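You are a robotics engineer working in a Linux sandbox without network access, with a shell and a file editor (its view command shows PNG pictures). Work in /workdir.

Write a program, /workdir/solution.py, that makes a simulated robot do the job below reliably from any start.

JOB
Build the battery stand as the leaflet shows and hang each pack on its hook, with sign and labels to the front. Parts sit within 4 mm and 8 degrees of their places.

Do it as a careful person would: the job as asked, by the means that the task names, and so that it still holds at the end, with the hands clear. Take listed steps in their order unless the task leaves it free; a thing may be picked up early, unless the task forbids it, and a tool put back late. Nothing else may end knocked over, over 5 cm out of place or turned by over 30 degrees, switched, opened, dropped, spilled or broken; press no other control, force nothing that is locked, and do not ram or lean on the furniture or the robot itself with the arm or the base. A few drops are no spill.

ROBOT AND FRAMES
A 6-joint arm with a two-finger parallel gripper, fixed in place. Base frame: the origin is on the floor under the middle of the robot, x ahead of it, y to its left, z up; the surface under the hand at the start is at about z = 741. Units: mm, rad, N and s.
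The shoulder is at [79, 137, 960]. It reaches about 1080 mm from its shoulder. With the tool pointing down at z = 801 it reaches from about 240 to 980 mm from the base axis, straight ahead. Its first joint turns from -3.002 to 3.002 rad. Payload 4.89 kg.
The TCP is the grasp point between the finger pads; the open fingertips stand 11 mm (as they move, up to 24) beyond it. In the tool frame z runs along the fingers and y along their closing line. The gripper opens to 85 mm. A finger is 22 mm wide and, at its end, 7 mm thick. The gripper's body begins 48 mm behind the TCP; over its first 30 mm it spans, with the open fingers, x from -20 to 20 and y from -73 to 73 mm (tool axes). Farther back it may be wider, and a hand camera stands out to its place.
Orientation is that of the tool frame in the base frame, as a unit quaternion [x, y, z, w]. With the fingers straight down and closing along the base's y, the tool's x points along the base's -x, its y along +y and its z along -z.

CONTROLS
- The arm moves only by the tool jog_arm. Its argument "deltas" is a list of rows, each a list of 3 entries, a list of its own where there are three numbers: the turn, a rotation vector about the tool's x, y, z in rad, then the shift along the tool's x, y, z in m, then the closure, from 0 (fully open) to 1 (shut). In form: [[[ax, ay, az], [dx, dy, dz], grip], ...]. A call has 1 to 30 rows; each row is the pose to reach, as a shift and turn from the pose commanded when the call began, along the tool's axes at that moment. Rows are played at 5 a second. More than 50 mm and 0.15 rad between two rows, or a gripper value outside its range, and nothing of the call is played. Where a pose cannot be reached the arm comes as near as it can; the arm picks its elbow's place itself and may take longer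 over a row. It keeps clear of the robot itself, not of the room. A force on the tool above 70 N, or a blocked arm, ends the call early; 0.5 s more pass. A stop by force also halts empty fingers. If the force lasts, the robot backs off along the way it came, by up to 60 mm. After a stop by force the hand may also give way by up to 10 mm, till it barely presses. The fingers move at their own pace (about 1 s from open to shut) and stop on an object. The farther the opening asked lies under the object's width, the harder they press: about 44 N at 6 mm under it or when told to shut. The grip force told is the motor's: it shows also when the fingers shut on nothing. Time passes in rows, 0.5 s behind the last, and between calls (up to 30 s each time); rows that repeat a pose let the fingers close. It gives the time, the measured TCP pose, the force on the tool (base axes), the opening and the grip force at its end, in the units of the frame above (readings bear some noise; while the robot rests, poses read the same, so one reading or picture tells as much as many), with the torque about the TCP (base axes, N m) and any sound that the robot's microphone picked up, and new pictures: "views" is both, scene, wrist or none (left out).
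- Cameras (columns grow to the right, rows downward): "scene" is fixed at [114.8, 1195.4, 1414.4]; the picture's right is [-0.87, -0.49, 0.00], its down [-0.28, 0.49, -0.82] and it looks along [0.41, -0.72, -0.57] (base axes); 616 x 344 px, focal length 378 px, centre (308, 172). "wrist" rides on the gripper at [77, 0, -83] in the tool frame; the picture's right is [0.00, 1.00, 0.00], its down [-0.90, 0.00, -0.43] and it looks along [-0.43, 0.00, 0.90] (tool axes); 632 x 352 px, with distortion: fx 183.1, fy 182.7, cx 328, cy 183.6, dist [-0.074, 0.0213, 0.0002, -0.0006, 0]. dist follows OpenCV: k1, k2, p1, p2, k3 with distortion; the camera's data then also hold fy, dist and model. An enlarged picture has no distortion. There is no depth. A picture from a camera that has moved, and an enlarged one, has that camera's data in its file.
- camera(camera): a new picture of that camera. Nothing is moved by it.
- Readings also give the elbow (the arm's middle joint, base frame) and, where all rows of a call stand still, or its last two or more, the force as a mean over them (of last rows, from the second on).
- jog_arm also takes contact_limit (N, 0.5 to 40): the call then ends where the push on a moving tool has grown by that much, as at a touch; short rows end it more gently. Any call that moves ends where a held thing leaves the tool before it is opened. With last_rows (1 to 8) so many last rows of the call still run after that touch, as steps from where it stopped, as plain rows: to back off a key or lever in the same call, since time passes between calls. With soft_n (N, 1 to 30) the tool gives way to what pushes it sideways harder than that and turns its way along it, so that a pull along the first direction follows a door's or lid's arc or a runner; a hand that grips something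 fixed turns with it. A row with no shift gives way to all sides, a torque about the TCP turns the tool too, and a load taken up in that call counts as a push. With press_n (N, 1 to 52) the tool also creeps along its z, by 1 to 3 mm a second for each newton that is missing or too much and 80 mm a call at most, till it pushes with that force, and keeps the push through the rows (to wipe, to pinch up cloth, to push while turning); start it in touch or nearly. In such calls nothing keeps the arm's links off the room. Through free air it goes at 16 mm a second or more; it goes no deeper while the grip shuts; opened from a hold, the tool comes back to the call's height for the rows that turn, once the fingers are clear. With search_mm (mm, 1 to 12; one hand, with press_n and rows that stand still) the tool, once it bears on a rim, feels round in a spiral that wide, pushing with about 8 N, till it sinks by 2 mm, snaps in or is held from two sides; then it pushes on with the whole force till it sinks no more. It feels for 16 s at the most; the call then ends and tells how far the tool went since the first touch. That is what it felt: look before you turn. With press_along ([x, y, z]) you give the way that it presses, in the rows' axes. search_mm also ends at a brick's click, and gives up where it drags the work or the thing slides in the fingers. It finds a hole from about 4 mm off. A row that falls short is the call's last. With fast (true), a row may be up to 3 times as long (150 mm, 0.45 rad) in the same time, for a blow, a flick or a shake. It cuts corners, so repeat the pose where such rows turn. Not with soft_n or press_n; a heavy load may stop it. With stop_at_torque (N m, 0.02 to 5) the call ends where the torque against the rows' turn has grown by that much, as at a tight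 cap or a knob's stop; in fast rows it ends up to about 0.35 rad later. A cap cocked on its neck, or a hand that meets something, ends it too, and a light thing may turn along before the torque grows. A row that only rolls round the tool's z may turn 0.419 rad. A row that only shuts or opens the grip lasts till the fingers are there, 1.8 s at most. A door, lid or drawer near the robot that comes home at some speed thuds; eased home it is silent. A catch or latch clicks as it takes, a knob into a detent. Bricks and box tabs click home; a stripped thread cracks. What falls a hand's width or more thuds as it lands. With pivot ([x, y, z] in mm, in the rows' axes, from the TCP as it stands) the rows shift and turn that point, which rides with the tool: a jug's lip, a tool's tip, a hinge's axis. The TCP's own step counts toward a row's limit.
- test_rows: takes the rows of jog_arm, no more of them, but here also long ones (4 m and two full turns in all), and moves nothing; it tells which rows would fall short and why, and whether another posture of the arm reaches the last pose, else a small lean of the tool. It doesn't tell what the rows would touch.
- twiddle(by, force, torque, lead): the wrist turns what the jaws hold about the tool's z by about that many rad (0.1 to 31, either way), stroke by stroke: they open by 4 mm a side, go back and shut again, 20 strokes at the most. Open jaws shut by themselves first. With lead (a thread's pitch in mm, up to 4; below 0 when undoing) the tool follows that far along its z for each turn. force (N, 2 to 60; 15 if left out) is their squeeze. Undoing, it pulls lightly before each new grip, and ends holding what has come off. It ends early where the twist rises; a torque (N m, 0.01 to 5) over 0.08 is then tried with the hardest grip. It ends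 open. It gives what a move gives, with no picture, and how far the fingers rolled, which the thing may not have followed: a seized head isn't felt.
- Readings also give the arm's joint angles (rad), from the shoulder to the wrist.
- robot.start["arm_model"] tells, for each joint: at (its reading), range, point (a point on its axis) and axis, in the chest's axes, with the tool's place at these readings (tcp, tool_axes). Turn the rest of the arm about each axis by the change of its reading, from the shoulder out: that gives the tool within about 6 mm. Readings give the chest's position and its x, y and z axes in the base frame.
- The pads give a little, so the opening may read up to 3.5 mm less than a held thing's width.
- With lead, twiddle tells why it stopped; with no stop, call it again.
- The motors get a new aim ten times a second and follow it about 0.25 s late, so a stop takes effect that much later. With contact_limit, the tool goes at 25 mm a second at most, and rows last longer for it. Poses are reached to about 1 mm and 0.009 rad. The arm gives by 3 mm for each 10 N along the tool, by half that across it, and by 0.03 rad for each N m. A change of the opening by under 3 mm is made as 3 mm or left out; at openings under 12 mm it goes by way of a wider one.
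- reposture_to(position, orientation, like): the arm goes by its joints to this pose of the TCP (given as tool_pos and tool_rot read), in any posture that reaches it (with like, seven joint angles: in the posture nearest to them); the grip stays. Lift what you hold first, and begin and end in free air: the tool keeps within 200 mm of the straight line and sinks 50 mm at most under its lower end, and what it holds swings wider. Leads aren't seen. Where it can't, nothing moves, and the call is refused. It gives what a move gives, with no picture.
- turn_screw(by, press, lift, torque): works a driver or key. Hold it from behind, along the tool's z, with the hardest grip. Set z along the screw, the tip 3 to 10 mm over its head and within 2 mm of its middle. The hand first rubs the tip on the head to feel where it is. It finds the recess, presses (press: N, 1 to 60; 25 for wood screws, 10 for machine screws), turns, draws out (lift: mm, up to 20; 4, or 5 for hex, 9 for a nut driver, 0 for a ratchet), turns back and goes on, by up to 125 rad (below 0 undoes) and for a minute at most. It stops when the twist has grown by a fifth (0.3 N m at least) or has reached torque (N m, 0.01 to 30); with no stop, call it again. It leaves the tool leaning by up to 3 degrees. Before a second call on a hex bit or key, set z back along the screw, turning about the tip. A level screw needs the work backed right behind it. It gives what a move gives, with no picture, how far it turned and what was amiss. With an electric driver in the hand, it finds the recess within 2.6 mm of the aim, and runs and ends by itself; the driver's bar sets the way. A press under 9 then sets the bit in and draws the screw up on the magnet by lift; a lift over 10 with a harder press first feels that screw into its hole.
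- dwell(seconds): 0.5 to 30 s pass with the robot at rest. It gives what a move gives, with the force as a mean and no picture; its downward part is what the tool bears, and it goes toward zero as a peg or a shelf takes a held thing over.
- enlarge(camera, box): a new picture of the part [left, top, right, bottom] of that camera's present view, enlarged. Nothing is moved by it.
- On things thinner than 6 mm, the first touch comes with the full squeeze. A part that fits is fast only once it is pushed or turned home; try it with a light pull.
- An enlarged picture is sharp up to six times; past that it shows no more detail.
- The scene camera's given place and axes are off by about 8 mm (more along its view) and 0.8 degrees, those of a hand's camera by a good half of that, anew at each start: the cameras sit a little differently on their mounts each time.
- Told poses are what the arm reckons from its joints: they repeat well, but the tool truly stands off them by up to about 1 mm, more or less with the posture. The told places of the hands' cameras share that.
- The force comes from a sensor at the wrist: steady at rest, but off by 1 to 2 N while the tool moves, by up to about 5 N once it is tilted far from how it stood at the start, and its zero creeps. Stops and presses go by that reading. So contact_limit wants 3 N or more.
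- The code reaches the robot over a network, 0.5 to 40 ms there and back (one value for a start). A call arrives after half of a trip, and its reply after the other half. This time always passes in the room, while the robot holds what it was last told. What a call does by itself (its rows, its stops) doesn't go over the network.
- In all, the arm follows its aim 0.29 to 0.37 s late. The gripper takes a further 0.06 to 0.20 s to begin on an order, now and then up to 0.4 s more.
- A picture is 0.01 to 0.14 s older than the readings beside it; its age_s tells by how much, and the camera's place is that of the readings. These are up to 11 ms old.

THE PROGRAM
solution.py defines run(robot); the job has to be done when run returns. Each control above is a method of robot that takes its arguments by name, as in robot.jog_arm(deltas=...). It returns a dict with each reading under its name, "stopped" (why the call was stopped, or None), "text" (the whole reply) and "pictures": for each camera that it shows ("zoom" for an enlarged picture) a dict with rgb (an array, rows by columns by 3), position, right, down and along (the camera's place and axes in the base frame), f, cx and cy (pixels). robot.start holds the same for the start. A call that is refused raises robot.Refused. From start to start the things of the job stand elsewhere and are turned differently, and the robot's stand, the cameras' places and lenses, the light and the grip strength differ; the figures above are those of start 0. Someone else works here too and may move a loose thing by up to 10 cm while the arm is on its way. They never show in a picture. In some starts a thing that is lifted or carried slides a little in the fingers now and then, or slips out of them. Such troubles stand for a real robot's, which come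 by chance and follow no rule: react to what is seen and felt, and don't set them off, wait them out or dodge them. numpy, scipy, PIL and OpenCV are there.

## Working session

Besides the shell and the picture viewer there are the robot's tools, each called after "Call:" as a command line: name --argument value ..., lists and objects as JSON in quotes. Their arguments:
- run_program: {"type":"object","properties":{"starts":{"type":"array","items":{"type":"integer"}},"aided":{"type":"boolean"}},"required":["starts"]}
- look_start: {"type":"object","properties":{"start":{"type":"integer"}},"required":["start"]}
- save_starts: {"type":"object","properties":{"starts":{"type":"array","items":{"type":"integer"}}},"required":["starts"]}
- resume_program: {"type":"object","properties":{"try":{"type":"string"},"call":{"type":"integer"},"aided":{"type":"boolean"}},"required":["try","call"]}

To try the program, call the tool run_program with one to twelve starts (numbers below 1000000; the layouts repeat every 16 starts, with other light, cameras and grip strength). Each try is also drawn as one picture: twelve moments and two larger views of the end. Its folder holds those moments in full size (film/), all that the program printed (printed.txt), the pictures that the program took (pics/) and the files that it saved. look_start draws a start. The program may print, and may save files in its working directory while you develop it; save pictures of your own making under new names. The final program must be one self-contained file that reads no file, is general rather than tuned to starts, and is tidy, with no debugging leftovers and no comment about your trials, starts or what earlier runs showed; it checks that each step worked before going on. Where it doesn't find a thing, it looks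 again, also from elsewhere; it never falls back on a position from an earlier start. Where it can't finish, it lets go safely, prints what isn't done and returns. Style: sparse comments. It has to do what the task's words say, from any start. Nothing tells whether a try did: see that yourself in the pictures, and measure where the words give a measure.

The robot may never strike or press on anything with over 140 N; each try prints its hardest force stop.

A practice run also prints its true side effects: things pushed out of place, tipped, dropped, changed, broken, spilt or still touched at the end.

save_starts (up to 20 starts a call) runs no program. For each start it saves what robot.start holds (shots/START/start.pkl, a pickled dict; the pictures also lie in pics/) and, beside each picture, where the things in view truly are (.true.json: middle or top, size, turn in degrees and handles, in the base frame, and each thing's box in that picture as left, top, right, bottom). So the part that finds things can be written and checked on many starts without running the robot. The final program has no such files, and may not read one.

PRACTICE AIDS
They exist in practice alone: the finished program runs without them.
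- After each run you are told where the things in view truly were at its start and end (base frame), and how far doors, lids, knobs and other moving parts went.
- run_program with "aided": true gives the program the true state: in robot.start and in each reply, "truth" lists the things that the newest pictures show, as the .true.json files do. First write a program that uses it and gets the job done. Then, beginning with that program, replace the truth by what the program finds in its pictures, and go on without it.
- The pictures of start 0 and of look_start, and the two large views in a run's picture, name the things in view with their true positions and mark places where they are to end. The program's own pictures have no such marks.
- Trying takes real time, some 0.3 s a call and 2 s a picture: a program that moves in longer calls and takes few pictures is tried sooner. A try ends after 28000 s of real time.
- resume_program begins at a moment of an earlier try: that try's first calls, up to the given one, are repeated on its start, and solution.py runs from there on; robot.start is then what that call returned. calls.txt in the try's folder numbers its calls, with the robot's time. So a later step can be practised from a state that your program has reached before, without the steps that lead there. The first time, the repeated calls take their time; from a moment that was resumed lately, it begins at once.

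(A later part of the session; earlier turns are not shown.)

```bash
cd /workdir && wc -l src/*.py dev/*.py && cat src/a_geom.py src/b_parts.py src/c_kit.py
```

```text
   104 src/a_geom.py
   158 src/b_parts.py
    91 src/c_kit.py
   223 src/d_vision.py
   138 src/e_finder.py
   211 src/f_arm.py
   224 src/g_observer.py
   132 src/g_survey.py
   192 src/h_handler.py
   201 src/i_builder.py
    36 dev/base0.py
    37 dev/collect.py
    40 dev/collect2.py
    62 dev/collect3.py
     6 dev/ed.py
   103 dev/lib.py
    96 dev/log.py
    16 dev/mont.py
    21 dev/phantom.py
   195 dev/proto.py
   213 dev/survey.py
    12 dev/t_alike.py
    29 dev/t_col.py
    12 dev/t_conf.py
    11 dev/t_ex1.py
    16 dev/t_exam.py
    21 dev/t_exam2.py
    18 dev/t_find.py
     9 dev/t_leaf.py
    16 dev/t_pres.py
     9 dev/t_pres2.py
     9 dev/t_pres3.py
    36 dev/t_regauge.py
    14 dev/t_spot.py
    23 dev/t_survey.py
    13 dev/tab.py
    13 dev/tile.py
  2760 total
"""Builds the battery stand from its leaflet. Lengths are in mm, angles in rad."""
import collections
import functools
import itertools

import cv2
import numpy as np
from scipy import ndimage
from scipy.spatial.transform import Rotation

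X, Y, Z = np.eye(3)
DEG = np.pi / 180
SIDES = (-1, 1)
CUBE = np.array(list(itertools.product(SIDES, repeat=3)))
RNG = np.random.default_rng(0)


class Trouble(Exception):
    """A step that did not work out."""


# ---------------------------------------------------------------- geometry

def pose(at=(0, 0, 0), rot=None):
    T = np.eye(4)
    T[:3, 3] = at
    if rot is not None:
        T[:3, :3] = rot
    return T


def shift(x=0, y=0, z=0):
    return pose((x, y, z))


def turn(vector):
    return pose(rot=cv2.Rodrigues(np.array(vector, float))[0])


def turn_of(T):
    return Rotation.from_matrix(T[:3, :3]).as_rotvec()


def inv(T):
    return pose(-T[:3, :3].T @ T[:3, 3], T[:3, :3].T)


def apply(T, points):
    return np.asarray(points, float) @ T[:3, :3].T + T[:3, 3]


def norm(v):
    return np.linalg.norm(v, axis=-1)


def unit(v):
    return v / np.maximum(norm(v), 1e-9)[..., None]


def wrap(angle):
    return (angle + np.pi) % (2 * np.pi) - np.pi


def heading(v):
    return np.arctan2(v[1], v[0])


def upright(at, yaw):
    return pose(at) @ turn(Z * yaw)


def swing(a, b):
    """The shortest turn from direction a to direction b, as a rotation vector."""
    axis = np.cross(a, b)
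    return unit(axis) * np.arctan2(norm(axis), a @ b)


def hand(at, yaw, tilt=0.0):
    """A tool pose whose camera faces yaw and whose fingers lean that way by tilt."""
    return upright(at, yaw) @ turn(Y * (np.pi - tilt))


def direction(azimuth, tilt):
    """The unit vector that leans from straight up by tilt, toward azimuth."""
    return np.array([np.cos(azimuth) * np.sin(tilt), np.sin(azimuth) * np.sin(tilt), np.cos(tilt)])


def lean(T):
    """How far a tool pose is from pointing straight down."""
    return np.arccos(np.clip(-T[2, 2], -1, 1))


def best_of(results):
    """The result whose first entry is the highest."""
    return max(results, key=lambda result: result[0])


def ring(centre, radius):
    return centre + radius * np.array([direction(a * DEG, 90 * DEG) for a in range(0, 360, 30)])


FLIP = turn(Z * np.pi)
QUARTER_TURNS = sorted((pose(rot=R.round()) for R in Rotation.create_group("O").as_matrix()),
                       key=lambda T: (-T[2, 2], -np.trace(T)))


class Box:
    """A rounded box; unpainted ones only stand in the way and are not looked for."""

    def __init__(self, x, y, z, paint=None, radius=0.0, frame=np.eye(4)):
        low, high = np.array([sorted(v) if np.ndim(v) else (-v, v) for v in (x, y, z)], float).T
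        self.frame = frame @ pose((low + high) / 2)
        self.half = (high - low) / 2
        self.paint, self.radius = paint, radius

    def moved(self, T):
        return Box(*self.half, self.paint, self.radius, T @ self.frame)


class Solids:
    """Boxes in one frame, for tests on many points, rays or other boxes at once."""

    def __init__(self, frames=(), halves=()):
        self.frames = np.reshape(frames, (-1, 4, 4))
        self.halves = np.reshape(halves, (-1, 3))
        self.centres, self.axes = self.frames[:, :3, 3], self.frames[:, :3, :3]

    @classmethod
    def of(cls, boxes):
        return cls([box.frame for box in boxes], [box.half for box in boxes])

    def __add__(self, other):
        return Solids(np.concatenate([self.frames, other.frames]), np.vstack([self.halves, other.halves]))

    def moved(self, T, scale=1.0):
        frames = self.frames.copy()
        frames[:, :3, 3] *= scale
        return Solids(T @ frames, self.halves * scale)

    def corners(self):
        return np.vstack([apply(frame, CUBE * half) for frame, half in zip(self.frames, self.halves)])

    def local(self, points):
        return (points[None] - self.centres[:, None]) @ self.axes

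    def distances(self, points):
        return norm(np.maximum(np.abs(self.local(points)) - self.halves[:, None], 0))

    def contain(self, points):
        return (self.distances(points) == 0).any(axis=0)

    def hide(self, points, eye):
        start = self.local(eye[None])
        way = self.local(points) - start + 1e-9
        a, b = (-self.halves[:, None] - start) / way, (self.halves[:, None] - start) / way
        enter, leave = np.minimum(a, b).max(axis=2), np.maximum(a, b).min(axis=2)
        return ((0 < enter) & (enter < leave) & (enter < 1)).any(axis=0)

    def gap(self, other, limit=30.0):
        """The least room between these boxes and the others, up to limit; negative on overlap."""
        j, i = np.nonzero(other.distances(self.centres) - norm(self.halves) < limit)
        A, B = self.axes[i].transpose(0, 2, 1), other.axes[j].transpose(0, 2, 1)
        crossed = np.cross(A[:, :, None], B[:, None]).reshape(-1, 9, 3)
        lines = np.concatenate([A, B, unit(crossed + 1e-6 * A[:, :1])], axis=1)
        room = (np.abs(lines @ (self.centres[i] - other.centres[j])[..., None])
                - np.abs(lines @ self.axes[i]) @ self.halves[i, :, None]
                - np.abs(lines @ other.axes[j]) @ other.halves[j, :, None])
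        return room.max(axis=1).min(initial=limit)


class Shape:
    """Boxes, with points inside them and along their edges to look for in pictures.

    least: the share of its edges that has to show for it to count as seen.
    pinches: (closing axis, width, spot) for each way to grip it, the usual one first.
    marks: (patch, busy) for patches on its front and back that show print or a hole, or are plain.
    twin: it is the same when turned front to back. level: it stands flat on the table."""

    def __init__(self, boxes, least=0.0, outlines=(), pinches=(), marks=(), twin=False, level=False):
        self.boxes, self.least, self.pinches, self.marks = boxes, least, pinches, marks
        self.twin, self.level = twin, level
        self.solids = Solids.of(boxes)
        self.painted = [box for box in boxes if box.paint]
        rows = [row for box in self.painted for row in self.edges(box)]
        for start, end, out, paint in outlines:
            start, end, out = (np.array(v, float) for v in (start, end, out))
            rows += [(p, unit(end - start), out, 0 * out, 0 * out, 0, paint) for p in self.spread(start, end)]
        if rows:
            (self.points, self.tangents, self.a, self.b, self.air,
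             self.radii, self.paints) = map(np.array, zip(*rows))
        if self.painted:
            self.corners = np.vstack([apply(box.frame, CUBE * box.half) for box in self.painted])
            self.centre = (self.corners.min(axis=0) + self.corners.max(axis=0)) / 2
            self.size = np.ptp(self.corners, axis=0)
            self.levers = norm(np.cross(np.eye(3)[:, None], self.points - self.centre)).mean(axis=1)

    def edges(self, box):
        """Rows of point, tangent, the two faces' normals, the way into the open, radius and paint."""
        for i, sa, sb in itertools.product(range(3), SIDES, SIDES):
            j, k = (i + 1) % 3, (i + 2) % 3
            axes, reach = box.frame[:3, :3].T, box.half[i] - box.radius
            if reach < 0.5:
                continue
            a, b = sa * axes[j], sb * axes[k]
            middle = box.frame[:3, 3] + a * box.half[j] + b * box.half[k]
            points = self.spread(middle - reach * axes[i], middle + reach * axes[i])
            sides = np.array([a + b, a - b, b - a])
            vacant = np.array([~self.solids.contain(points + 0.1 * side) for side in sides]).T
            for point, free in zip(points, vacant):
                if free.sum() % 2:
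                    radius = box.radius * free[0]
                    yield point - radius * (a + b), axes[i], a, b, sides[free][0], radius, box.paint

    def faces(self):
        """Spots on the painted faces, and their normals."""
        spots, normals = [], []
        for box, axis, side in itertools.product(self.painted, range(3), SIDES):
            local = RNG.uniform(-0.7, 0.7, (int(2 + 2 * np.sqrt(box.half.prod() / box.half[axis])), 3))
            local[:, axis] = side
            spots += list(apply(box.frame, local * box.half))
            normals += [side * box.frame[:3, axis]] * len(local)
        return np.array(spots), np.array(normals)

    @staticmethod
    def spread(start, end):
        count = int(np.ceil(2.2 * np.sqrt(norm(end - start))))
        return start + np.outer((np.arange(count) + 1) / (count + 1), end - start)


class Part:
    """A shape at a pose (x along its front, y to its back, z up), and the part it stands in."""

    def __init__(self, name, shape, T=np.eye(4), scale=1.0, base=None):
        self.name, self.shape, self.T, self.scale, self.base = name, shape, T, scale, base
        self.lost = self.strayed = False
        self.shots = []

    @property
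    def centre(self):
        return self.world(self.shape.centre)

    @property
    def corners(self):
        return self.world(self.shape.corners)

    @property
    def solids(self):
        return self.shape.solids.moved(self.T, self.scale)

    @property
    def root(self):
        return self.base.root if self.base else self

    def at(self, x=0, y=0, z=0):
        return self.T @ pose(np.array([x, y, z]) * self.scale)

    def world(self, points):
        return apply(self.T, np.array(points) * self.scale)

    def placed(self, T):
        return Part(self.name, self.shape, T, self.scale)


# ---------------------------------------------------------------- the kit, at scale 1

HOOK_PLACES = {"orange": -58, "green": 0, "blue": 58}
HOLE = np.array([0, 0, 82])
PEG = [(0, -72, 12.2), (0, -64, 11.7), (0, -48.5, 8), (0, -32.5, 8)]


def pocket(x, y, inner, top):
    a, b = inner
    return ([Box(a + 3, (s * b, s * (b + 3)), (8, top), "wood", frame=shift(x, y)) for s in SIDES]
            + [Box((s * a, s * (a + 3)), b, (8, top), "wood", frame=shift(x, y)) for s in SIDES])


FOOT = Shape([Box(122, 58, (0, 12), "red", 1.3)]
             + [Box(12.3, 12.3, (12, 50), "black", frame=shift(100 * s, 30)) for s in SIDES],
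             least=0.48, level=True)
POST = Shape([Box(8, 8, (0, 137), "black")] + [Box(8, (3.4 * s, 8 * s), (137, 175), "black") for s in SIDES],
             least=0.35, pinches=[(axis, 16, (0, 0, z)) for z in (140, 120, 95) for axis in (1, 0)], twin=True)
BAR = Shape([Box(109.2, 3, (0, 22), "white", 0.5)]
            + [Box((109.2 * s, 121 * s), 5.7, (0, 22), "white", 1.0) for s in SIDES]
            + [Box(1.6, 3, (22, 27), "white", frame=shift(x + 12.5 * s))
               for x in HOOK_PLACES.values() for s in SIDES],
            least=0.3, twin=True,
            pinches=[(1, 6, (x, 0, 18.5)) for x in (0, -29, 29)] + [(2, 22, (29 * s, 0, 11)) for s in SIDES])
HOOK = Shape([Box(8, 6.5, (20, 28), "steel", 0.6),
              Box(2, (-4, -50), (6, 10), "steel", 2),
              Box(2, (2, -11), 2, "steel", 2, shift(0, -48.5, 8) @ turn(-X * 13.5 * DEG))]
             + [Box(8, (3.5 * s, 6.5 * s), (0, 20), "steel") for s in SIDES],
             least=0.3, pinches=[(1, 13, (0, 0, 22.5)), (0, 16, (0, 0, 20))])
SIGN = Shape([Box(108, 3, (20, 68), "yellow", 0.5)]
             + [Box((91.2 * s, 108 * s), 3, (0, 20), "yellow") for s in SIDES]
             + [Box((80 * s, 91.2 * s), 5, (0, 20), "yellow") for s in SIDES],
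             least=0.42, marks=[(Box(85, (3 * s, 3 * s), (34, 54)), s < 0) for s in SIDES],
             pinches=[(1, 6, (x, 0, 42)) for x in (0, -29, 29)] + [(2, 48, (29 * s, 0, 44)) for s in SIDES])
PACKS = {paint: Shape([Box(24, 1.5, (0, 92), paint, 0.4), Box(23, 8, (0, 60))], least=0.42,
                      pinches=[(1, 3, (18 * s, 0, 74)) for s in SIDES] + [(0, 48, (0, 0, z)) for z in (50, 30)],
                      marks=[(Box(19, (1.5 * s, 1.5 * s), (63, 72)), s < 0) for s in SIDES]
                      + [(Box(7, (1.5 * s, 1.5 * s), (76, 89)), True) for s in SIDES])
         for paint in HOOK_PLACES}
FRAME_BOARD = Shape([Box(135, 85, (0, 8), "wood", 0.8)] + pocket(0, 0, (108.6, 5.6), 21)
                    + pocket(0, -62, (121.6, 6.4), 14)
                    + pocket(-50, 60, (8.6, 8.6), 36) + pocket(50, 60, (8.6, 8.6), 36), least=0.2, level=True)
HOOK_BOARD = Shape([Box(120, 90, (0, 8), "wood", 0.8), Box(102, (-18, -12), (8, 42), "wood", 0.5)]
                   + [box for x in (-78, 0, 78) for box in pocket(x, 55, (24.6, 8.6), 26)],
                   least=0.2, level=True)

# Where the parts come on their boards.
RACKS = {FRAME_BOARD: [("post", POST, (-50, 60, 8)), ("post", POST, (50, 60, 8)),
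                       ("cross bar", BAR, (0, -62, 8)), ("sign", SIGN, (0, 0, 8))],
         HOOK_BOARD: [("hook", HOOK, (x, -15, 22)) for x in (-78, 0, 78)]
         + [(f"{paint} pack", PACKS[paint], (x, 55, 8)) for paint, x in zip(PACKS, (0, 78, -78))]}

LEAFLET = Shape([Box(209, (0, 2), (0, 297), "white", frame=shift(0, -93, 2.5) @ turn(-X * 28 * DEG)),
                 Box(208, (-15, 96), (0, 130)), Box(208, (48, 90), (0, 250))], least=0.35, level=True)
# Generous bounds on the wall and its shelf, from the line of the boards.
WALL = Shape([Box(1500, (355, 600), (0, 1200)), Box(1500, (160, 600), (585, 1200))])
TABLE = Shape([Box(2000, 2000, (-50, 0))])
PEDESTAL = Shape([Box((-160, 170), 150, (0, 1000))])
TABLE_HEIGHT = 741

CAMERA = pose((77, 0.5, -83.2), np.array([[0, 1, 0], [-0.9027, 0, -0.4303], [-0.4303, 0, 0.9027]]).T)
OPEN_FINGERS = Shape([], outlines=[line for s in SIDES for line in (
    ((-11, 42.5 * s, -24), (-11, 42.5 * s, 4), -s * Y, "black"),
    ((-5, 42.7 * s, 11), (5, 42.7 * s, 11), -s * Y, "black"),
    ((11, 48.95 * s, -1), (11, 48.95 * s, 5), s * Y, "black"),
    ((10, 43.5 * s, 8.35), (10, 48.5 * s, 8.35), Z, "black"),
    ((16, 9 * s, -51.75), (16, 15 * s, -51.75), Z, "black"))])


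def fingertip(width):
    """How far the fingertips stand beyond the TCP at this opening."""
    return np.sqrt(57.15 ** 2 - (width / 2 - 5) ** 2) - 32.7


@functools.lru_cache(maxsize=200)
def gripper(width):
    """The bulk of the hand and its camera at this opening, in the tool's frame."""
    y, z = width / 2, fingertip(width)
    boxes = [Box(20, 20, (-52, -62)), Box(31, 43, (-60, -80)), Box(40, 43, (-80, -150)),
             Box((-46, 42), 42, (-150, -300)), Box((-56, -30), 19, (-79, -121)),
             Box(18, 23, (-29, -1), frame=CAMERA), Box((30, 75), 15, (-98, -128))]
    for s in SIDES:
        boxes += [Box(11, (s * y, s * (y + 6.5)), (z - 4, z - 38)),
                  Box(7, (s * y, s * (y + 6.5)), (z, z - 4)),
                  Box(8, (s * (y + 6), s * (y + 13)), (z - 10, z - 40)),
                  Box(20, (s * (y + 1), s * (y + 16)), (z - 37, -62)),
                  Box(15, (s * (y + 10), s * (y + 34)), (z - 45, z - 68)),
                  Box(15, (s * 20, s * max(y + 34, 65)), (z - 68, -90))]
    return Solids.of(boxes)
```

```bash
cd /workdir && cat src/f_arm.py src/g_observer.py
```

```text
# ---------------------------------------------------------------- moving

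class Chain:
    """The arm's kinematics, for choosing poses that it can reach."""
    # How far the upper arm may lean back without meeting the robot's mast, by the first joint's angle.
    MAST = (-1.6, -1.2, 0.35, 0.6, 0.8, 1.5), (-0.15, -0.55, -0.55, -0.32, -0.24, -0.19)

    def __init__(self, start):
        model = start["arm_model"]
        chest = pose(start["chest position"], np.array(start["chest axes"]).T)
        used = [i for i, axis in enumerate(model["axis"]) if any(axis)]
        self.home = np.array(model["at"])[used]
        self.range = np.array(model["range"])[used]
        self.points = apply(chest, np.array(model["point"])[used])
        self.axes = unit(np.array(model["axis"])[used] @ chest[:3, :3].T)
        self.tool = tool_pose(start)

    def forward(self, q):
        """The tool's pose, and each joint's axis and a point on it."""
        R, t = np.eye(3), np.zeros(3)
        axes, points = [], []
        for axis, point, angle in zip(self.axes, self.points, q - self.home):
            axes.append(R @ axis)
            points.append(R @ point + t)
            R = R @ cv2.Rodrigues(axis * angle)[0]
            t = points[-1] - R @ point
        return pose(t, R) @ self.tool, np.array(axes), np.array(points)

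    def links(self, q):
        """The bulk of the forearm and the wrist."""
        _, axes, points = self.forward(q)
        ends = [*points[2:5], points[5] - 100 * axes[5]]
        boxes = []
        for a, b, before, beyond in zip(ends, ends[1:], (50, 45, 40), (35, 55, 55)):
            along = unit(b - a)
            frame = upright(a, heading(along)) @ turn(-Y * np.arcsin(along[2]))
            boxes.append(Box((-before, norm(b - a) + beyond), 42, 42, frame=frame))
        return Solids.of(boxes)

    def bearing(self, point):
        return heading(point - self.points[0])

    def joints(self, T, margin=0.25):
        """Joint angles for a tool pose in the starting posture, or None."""
        q = self.home.copy()
        q[0] += wrap(self.bearing(apply(T, -300 * Z)) - self.bearing(self.tool[:3, 3]))
        plumb = turn(swing(T[:3, 2], -Z)) @ T
        q[5] += heading(self.forward(q)[0][:3, :3].T @ plumb[:3, 0])
        for _ in range(25):
            now, axes, points = self.forward(q)
            error = np.r_[(T - now)[:3, 3] / 300, turn_of(T @ inv(now))]
            if norm(error) < 2e-3:
                q[5] = wrap(q[5])
                room = np.minimum(q - self.range[:, 0], self.range[:, 1] - q)
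                good = room[:5].min() > margin and room[5] > margin / 3 and abs(np.sin(q[4])) > 0.15 + margin
                return q if good and q[1] > np.interp(q[0], *self.MAST) + (margin - 0.2) / 3 else None
            jacobian = np.hstack([np.cross(axes, now[:3, 3] - points) / 300, axes]).T
            step = np.linalg.solve(jacobian.T @ jacobian + 1e-3 * np.eye(6), jacobian.T @ error)
            q += step / max(1, norm(step) / 0.6)
        return None

    def arc(self, A, B, step=40.0, angle=0.13):
        """Poses on the way from A to B that swings round the first joint."""
        sweep = self.bearing(B[:3, 3]) - self.bearing(A[:3, 3])
        base = pose(self.points[0])
        length = abs(sweep) * max(norm((T - base)[:2, 3]) for T in (A, B))
        poses = self.line(A, base @ turn(-Z * sweep) @ inv(base) @ B, step, angle, length / step)
        return [base @ turn(Z * sweep * (k + 1) / len(poses)) @ inv(base) @ T for k, T in enumerate(poses)]

    def line(self, A, B, step=40.0, angle=0.13, extra=0):
        """Poses on the straight way from A to B, rolling the way that the wrist allows."""
        leans = [swing(-Z, T[:3, 2]) for T in (A, B)]
        yaws = [heading(-(turn(-v) @ T)[:3, 0]) for v, T in zip(leans, (A, B))]
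        roll = wrap(yaws[1] - yaws[0])
        if abs(roll) > 0.15 or norm((B - A)[:3, 3]) > 60:
            qa, qb = self.joints(A, -0.1), self.joints(B, -0.1)
            if qa is not None and qb is not None:
                allowed = (qb[0] - qa[0]) - (qb[5] - qa[5])
                roll = allowed + wrap(roll - allowed)
        sweep = abs(roll) + norm(leans[1] - leans[0])
        count = int(np.ceil(max(np.hypot(norm((B - A)[:3, 3]) / step, extra), sweep / angle + extra, 1)))
        return [pose(A[:3, 3] + k * (B - A)[:3, 3]) @ turn(leans[0] + k * (leans[1] - leans[0]))
                @ hand((0, 0, 0), yaws[0] + k * roll) for k in np.arange(1, count + 1) / count]


def tool_pose(reply):
    return pose(reply["tool_pos"], Rotation.from_quat(reply["tool_rot"]).as_matrix())


class Mover:
    """Moves the tool, and what it holds, clear of the things that it knows."""

    def __init__(self, robot):
        self.robot = robot
        self.chain = Chain(robot.start)
        self.table = Part("table", TABLE, shift(z=TABLE_HEIGHT))
        self.parts = [self.table, Part("pedestal", PEDESTAL)]
        self.held = self.hold = None
        self.closure = 0.0
        self.read(robot.start)
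        self.aim = self.tool.copy()

    def read(self, reply):
        self.tool = tool_pose(reply)
        self.angles = np.delete(reply["joint angles"], 2)
        self.width = reply["grip_width"]
        self.force = np.array(reply.get("mean force", reply["contact_force"]))
        if self.held:
            self.held.T = self.tool @ self.hold

    def anchor(self, T):
        """Takes T for the commanded pose, as far as the readings bear that out."""
        self.aim = T.copy()
        if norm((T - self.tool)[:3, 3]) > 1.2:
            self.aim[:3, 3] = self.tool[:3, 3]
        if norm(turn_of(T @ inv(self.tool))) > 0.014:
            self.aim[:3, :3] = self.tool[:3, :3]

    def rows(self, poses):
        steps = [inv(self.aim) @ T for T in poses]
        return [[turn_of(D).tolist(), (D[:3, 3] / 1000).tolist(), self.closure] for D in steps]

    def play(self, poses, **options):
        """Runs through the poses; returns why it was stopped, or None."""
        for first in range(0, len(poses), 30):
            chunk, before = poses[first:first + 30], self.width
            reply = self.robot.jog_arm(deltas=self.rows(chunk), **options)
            self.read(reply)
            stopped = reply["stopped"]
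            if not stopped and norm((chunk[-1] - self.tool)[:3, 3]) > 12:
                stopped = "the arm fell short"
            self.anchor(chunk[-1])
            if self.held and (self.width < 0.4 * before or "left the tool" in (stopped or "")):
                part, self.held = self.held, None
                part.lost = True
                raise Trouble(f"the {part.name} slipped out of the fingers")
            if stopped:
                return stopped
        return None

    def move(self, T, step=40.0, **options):
        return self.play(self.chain.line(self.aim, T, step) + [T], **options)

    def grip(self, width):
        self.closure = float(np.clip(1 - width / 85, 0, 1))
        self.play([self.aim])

    def weigh(self):
        self.play([self.aim] * 7)
        return self.force

    def settle(self, T, point):
        """Corrects the aim until this point of the tool's frame reads as it should at pose T."""
        for _ in range(4):
            error, twist = apply(T, point) - apply(self.tool, point), turn_of(T @ inv(self.tool))
            aim = self.aim.copy()
            if np.abs(twist).max() > 0.007:
                aim[:3, :3] = turn(0.7 * twist)[:3, :3] @ aim[:3, :3]
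                error = (T - self.tool)[:3, 3]
            elif np.abs(error).max() < 0.55:
                break
            self.play([pose(np.clip(0.9 * error, -2, 2) * (np.abs(error) > 0.45)) @ aim] * 2)
        self.anchor(T)

    def things(self, *skip):
        return sum((p.solids for p in self.parts if not (p.lost or p is self.held or p in skip)), Solids())

    def load(self):
        """The hand and what it holds, with room for that to slide, in the tool's frame."""
        carried = self.held.shape.solids.moved(self.hold, self.held.scale) if self.held else Solids()
        return gripper(self.width) + carried + carried.moved(shift(z=15))

    def clearance(self, T, things, load, margin=0.25):
        """The room around the arm and its load at a tool pose; far below zero if out of reach."""
        q = self.chain.joints(T, margin)
        return -np.inf if q is None else (load.moved(T) + self.chain.links(q)).gap(things)

    def raised(self, T, z):
        """The pose at height z, drawn in until it is within reach."""
        T = shift(z=z - T[2, 3]) @ T
        for _ in range(12):
            if self.chain.joints(T, 0.2) is not None:
                break
            T = pose(-20 * direction(self.chain.bearing(T[:3, 3]), np.pi / 2)) @ T
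        return T

    def route(self, B):
        """The poses of a free way to B, or None."""
        A, things, load = self.aim, self.things(), self.load()
        ends = [(T[:3, 3], max(self.clearance(T, things, load, -0.1), least)) for T, least in ((A, -20), (B, 0))]

        def free(T, wanted):
            need = min(wanted, *(room - 1.5 + 0.3 * max(0, norm(T[:3, 3] - at) - 45) for at, room in ends))
            return self.clearance(T, things, load, 0.1) > need

        for wanted, rise in itertools.product((18, 5), (None, 0, 30, 60, 100, 140, 190, 240, 300)):
            via = [] if rise is None else [self.raised(T, max(A[2, 3], B[2, 3]) + rise) for T in (A, B)]
            legs = list(zip([A] + via, via + [B]))
            if all(free(T, wanted) for a, b in legs for T in self.chain.arc(a, b, 20, 0.2)):
                route = [T for a, b in legs for T in self.chain.arc(a, b) + [b]] + [B]
                if "robot's body" not in self.robot.test_rows(deltas=self.rows(route[::1 + len(route) // 30]))["text"]:
                    return route
        return None

    def go(self, B, route=None):
        route = route or self.route(B)
        stopped = self.play(route) if route else "there is no free way for the arm"
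        if stopped:
            raise Trouble(stopped)


# ---------------------------------------------------------------- looking

class Observer(Mover):
    """Takes pictures and keeps the model of the things true to them."""
    GRAIN = 0.3

    def __init__(self, robot):
        super().__init__(robot)
        self.mounts = {"wrist": Mount(), "scene": Mount()}

    def zoom(self, camera, box, most=np.inf):
        picture = self.robot.enlarge(camera=camera, box=[float(v) for v in box])["pictures"]["zoom"]
        return Shot(picture, self.mounts[camera], self.bulk() + (self.held.solids if self.held else Solids()), most)

    def bulk(self):
        return gripper(self.width).moved(self.tool) + self.chain.links(self.angles)

    def look(self, points, camera="wrist", margin=8):
        """An enlarged picture of the points, and of the margin around them, from where the camera is."""
        lens = self.robot.start["pictures"][camera]
        told = self.tool @ CAMERA if camera == "wrist" else camera_pose(lens)
        q = apply(inv(told @ self.mounts[camera].T), (points[:, None] + margin * CUBE).reshape(-1, 3))
        rays = np.c_[np.clip(q[:, :2] / np.maximum(q[:, 2:], 5), -2, 2), np.ones(len(q))]
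        matrix = np.array([[lens["f"], 0, lens["cx"]], [0, lens["f"], lens["cy"]], [0, 0, 1]])
        pixels = cv2.projectPoints(rays, 0 * X, 0 * X, matrix, np.array(lens.get("dist", np.zeros(5))))[0][:, 0]
        size = np.array(lens["rgb"].shape[1::-1])
        low, high = np.clip(pixels.min(axis=0), 0, size), np.clip(pixels.max(axis=0), 0, size)
        half = np.maximum((high - low) / 2, size / 11.8)
        middle = np.clip((low + high) / 2, half, size - half)
        return self.zoom(camera, [*(middle - half), *(middle + half)], max(q[:, 2].mean(), 80) / self.GRAIN)

    def view(self, points, toward, distance=220, skip=()):
        """Brings the hand's camera to see the points, from as near the direction `toward` as it can."""
        centre = (points.min(axis=0) + points.max(axis=0)) / 2
        distance = max(distance, 2 * norm(points - centre).max())
        things, load, screens = self.things(), self.load(), self.things(self.table, *skip)
        options = []
        for azimuth, tilt, far in itertools.product(range(0, 360, 30), (10, 22, 35, 48), (1, 1.35, 1.7)):
            back = direction(heading(toward) + azimuth * DEG, tilt * DEG)
            eye = centre + back * distance * far
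            cost = norm(back - toward) + 0.3 * far + 0.7 * screens.hide(points, eye).mean()
            for roll, pan in itertools.product(range(0, 360, 45), (-22, 22) if self.held else (0,)):
                T = (pose(eye) @ turn(swing(Z, back)) @ hand((0, 0, 0), heading(back) + roll * DEG, -10 * DEG)
                     @ turn(X * pan * DEG) @ pose(-CAMERA[:3, 3]))
                x, y, z = (apply(inv(T), points) - CAMERA[:3, 3]).T
                missed = ((x < -0.58 * z) | (x > 0.33 * z) | (np.abs(y) > 1.2 * z)).mean()
                options.append((cost + 1.5 * missed + 0.2 * lean(T) + 0.05 * norm(T[:3, 0] - self.aim[:3, 0]), T))
        for _, T in sorted(options, key=lambda option: option[0]):
            route = self.clearance(T, things, load) > 22 and self.route(T)
            if route:
                return self.go(T, route)
        raise Trouble("the camera can't get a view")

    def tour(self, points, azimuths, tilt=35, distance=220, skip=(), front=None):
        """Stops at views of the points from these azimuths, in degrees from the front or the robot's side."""
        centre = points.mean(axis=0)
        front = heading(self.chain.points[0] - centre if front is None else front)
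        ways = [direction(front + azimuth * DEG, tilt * DEG) for azimuth in azimuths]
        for toward in sorted(ways, key=lambda way: way @ (centre - self.tool[:3, 3])):
            yield self.view(points, toward, distance, skip)

    def screens(self, *skip):
        return self.things(*skip, *(p for p in self.parts if not p.shape.painted))

    def riders(self, part):
        return [p for p in self.parts if p.base is part]

    def update(self, part, T):
        """Moves a part of the model, with all that stands in it."""
        for rider in self.riders(part):
            self.update(rider, T @ inv(part.T) @ rider.T)
        part.T = T

    def match(self, part, T, shots, room, search=True):
        """The score and pose of the best fit of the part near pose T."""
        guess = part.placed(T)
        return fit([(guess, shot) for shot in shots], {guess: room}, self.screens(part), search), guess.T

    def confirm(self, part):
        """Whether the part is still in its place, as seen from where the camera is; refines its pose."""
        shot, room = self.look(part.corners, margin=12), slack(part.shape)
        score, T = self.match(part, part.T, [shot], room * (1.5, 1.5, 1.5, 0.2, 0.2, 1.5, 0))
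        sight = unit(part.centre - shot.T[:3, 3])
        if score < 0.8 * part.shape.least or norm(np.cross(sight, part.placed(T).centre - part.centre)) > 3.5:
            return False
        self.update(part, self.match(part, part.T, part.shots + [shot] * 2, 0.5 * room)[1])
        return True

    def measure(self, *parts):
        """Fits the parts to new pictures; returns those that are not where they were thought to be."""
        points = np.vstack([part.corners for part in parts])
        last = parts[-1]
        front = None if last.shape.twin or last.shape.level or last.T[2, 2] < 0.9 else -last.T[:3, 1]
        views = [[self.look(part.corners, margin=14) for part in parts]
                 for _ in self.tour(points, (-50, 50), skip=parts, front=front)]
        missing = []
        for part, shots in zip(parts, zip(*views)):
            part.shots = list(shots)
            score, T = self.match(part, part.T, shots, slack(part.shape))
            if score > part.shape.least and markings(part.placed(T), shots, self.screens(part)) > -0.1:
                self.update(part, T)
            else:
                missing.append(part)
        return missing

    def locate(self, *parts):
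        """Makes sure of where the parts are, wherever that may be."""
        known = [part for part in parts if not part.lost]
        missing = self.measure(*known) if known else []
        carriers = {part.root for part in missing if part.root.shape.level}
        if carriers:
            for carrier in carriers:
                self.track(carrier)
            missing = self.measure(*missing)
        for part in parts:
            if part.shape.level and part in missing:
                raise Trouble(f"the {part.name} can't be made out")
            if part.lost or part in missing:
                self.find(part)

    def relocate(self, *parts):
        """Locates parts that seem to have been moved."""
        if parts[0].root.shape.level:
            self.track(parts[0].root)
        self.locate(*parts)

    def spot(self, part, looks, shots, centre, radius, doubt=0.0):
        """Searches the shots for a level part; `looks` is its shape with all that it carries."""
        family, room = self.family(part), leeway(2, 2, min(doubt, 1.5), 0, 0, 1, 0.004 * (doubt > 0))
        for _ in range(3):
            fits = []
            for merit, guess in search(part, shots, self.things(*family), centre, radius, doubt):
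                for T in (guess.T, guess.T @ FLIP):
                    found = Part(part.name, looks, T, guess.scale)
                    score = fit([(found, shot) for shot in shots], {found: room}, self.screens(*family))
                    fits.append((score + merit, score, found))
            _, score, found = best_of(fits)
            if score > looks.least:
                return found
        return None

    def track(self, part):
        """Finds the foot or a board anew, keeping the hand above wherever it may have been moved to."""
        family = [p for p in self.family(part) if not p.lost]
        looks = Shape([box.moved(pose(D[:3, 3] / part.scale, D[:3, :3])) for p in family
                       for D in [inv(part.T) @ p.T] for box in p.shape.boxes], min(1.3 * part.shape.least, 0.4), level=True)
        zone = Part("zone", Shape([Box(*looks.size[:2] / 2 + 100, (0, looks.size[2]))]), part.T)
        sunk = part.T[2, 3] + looks.size[2] + 25 - self.load().moved(self.aim).corners()[:, 2].min()
        self.go(self.raised(self.aim, self.aim[2, 3] + max(sunk, 0)))
        self.parts.append(zone)
        try:
            shots = self.overview(self.floor(part.centre))
        finally:
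            self.parts.remove(zone)
        found = self.spot(part, looks, shots, self.floor(part.centre), 260)
        if found and norm(part.placed(found.T).corners - part.corners).max() > 3:
            self.update(part, found.T)

    def overview(self, centre):
        return [self.look(ring(centre, 230)) for _ in self.tour(ring(centre, 160), (-120, 0, 120), 25, 380)]

    def floor(self, point):
        return np.r_[point[:2], self.table.T[2, 3]]

    def family(self, part):
        return [part] + [p for rider in self.riders(part) for p in self.family(rider)]

    def find(self, part):
        """Searches the table for a loose part, beginning where it was last."""
        finds = []
        part.lost, part.base = True, None
        for rider in self.riders(part):
            rider.base = None
        for lead in self.leads(part):
            finds.append(self.examine(part, lead))
            if finds[-1][0] > 1.35 * part.shape.least:
                break
        score, T, shots = best_of(finds)
        if score < part.shape.least:
            raise Trouble(f"the {part.name} is nowhere to be seen")
        part.T, part.shots, part.lost, part.strayed = T, shots, False, True

    def leads(self, part):
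        """Poses in which the part may be, from wide views."""
        if part.solids.gap(self.things()) < 3:
            yield part.placed(part.T)
        for centre in [part.centre] + [p.centre for p in self.parts if p.shape in (FOOT, *RACKS)]:
            centre, visited = self.floor(centre), []
            for _, lead in search(part, self.overview(centre), self.things(), centre, 260):
                if len(visited) < 2 and all(norm(lead.centre - spot) > 30 for spot in visited):
                    visited.append(lead.centre)
                    yield lead

    def examine(self, part, lead):
        """Looks closely where the part seems to lie; returns the best rating, its pose and the pictures."""
        radius = norm(part.shape.size) / 2 + 25
        points = np.vstack([ring(lead.centre, 0.7 * radius), lead.corners])
        shots = [self.look(points, margin=20) for _ in self.tour(points, (-120, 0, 120))]
        poses = [self.match(part, lead.T, shots, 4 * slack(part.shape))[1]]
        poses += [guess.T for _, guess in search(part, shots, self.things(), self.floor(lead.centre), radius)]
        rating, T = best_of(self.rate(part, T, shots) for T in poses)
        return rating, self.right_way_round(part, T, shots), shots

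    def rate(self, part, T, shots):
        """Fits the part near pose T and rates that by every view, by its paint and by how it rests."""
        score, T = self.match(part, T, shots, slack(part.shape))
        guess, screens = part.placed(T), self.screens(part)
        worst = min(self.match(part, T, [shot], leeway(), False)[0] for shot in shots)
        paint = min(painted_share(guess, shots, screens) / 0.35, 1)
        misfit = np.clip((abs(guess.solids.gap(self.things(part))) - 2) / 40, 0, 0.15)
        return (score + worst) / 2 * paint - misfit + 0.2 * markings(guess, shots, screens), T

    def right_way_round(self, part, T, shots, handicap=0.0):
        """Of the poses that fill the same space as T, the one that explains the most edges."""
        shape, middle, fits = part.shape, pose(part.shape.centre * part.scale), []
        for Q in QUARTER_TURNS:
            if np.allclose(np.abs(apply(Q, shape.size)), shape.size):
                rating, U = self.rate(part, T @ middle @ Q @ inv(middle), shots)
                solids = part.placed(U).solids + self.screens(part)
                count = sum(Edges(part.placed(U), shot, solids + shot.cover).count for shot in shots)
                fits.append(((rating - 0.15 - 0.08 * (U[2, 2] < -0.9) - handicap * bool(fits)) * count, U))
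        return best_of(fits)[1]
```

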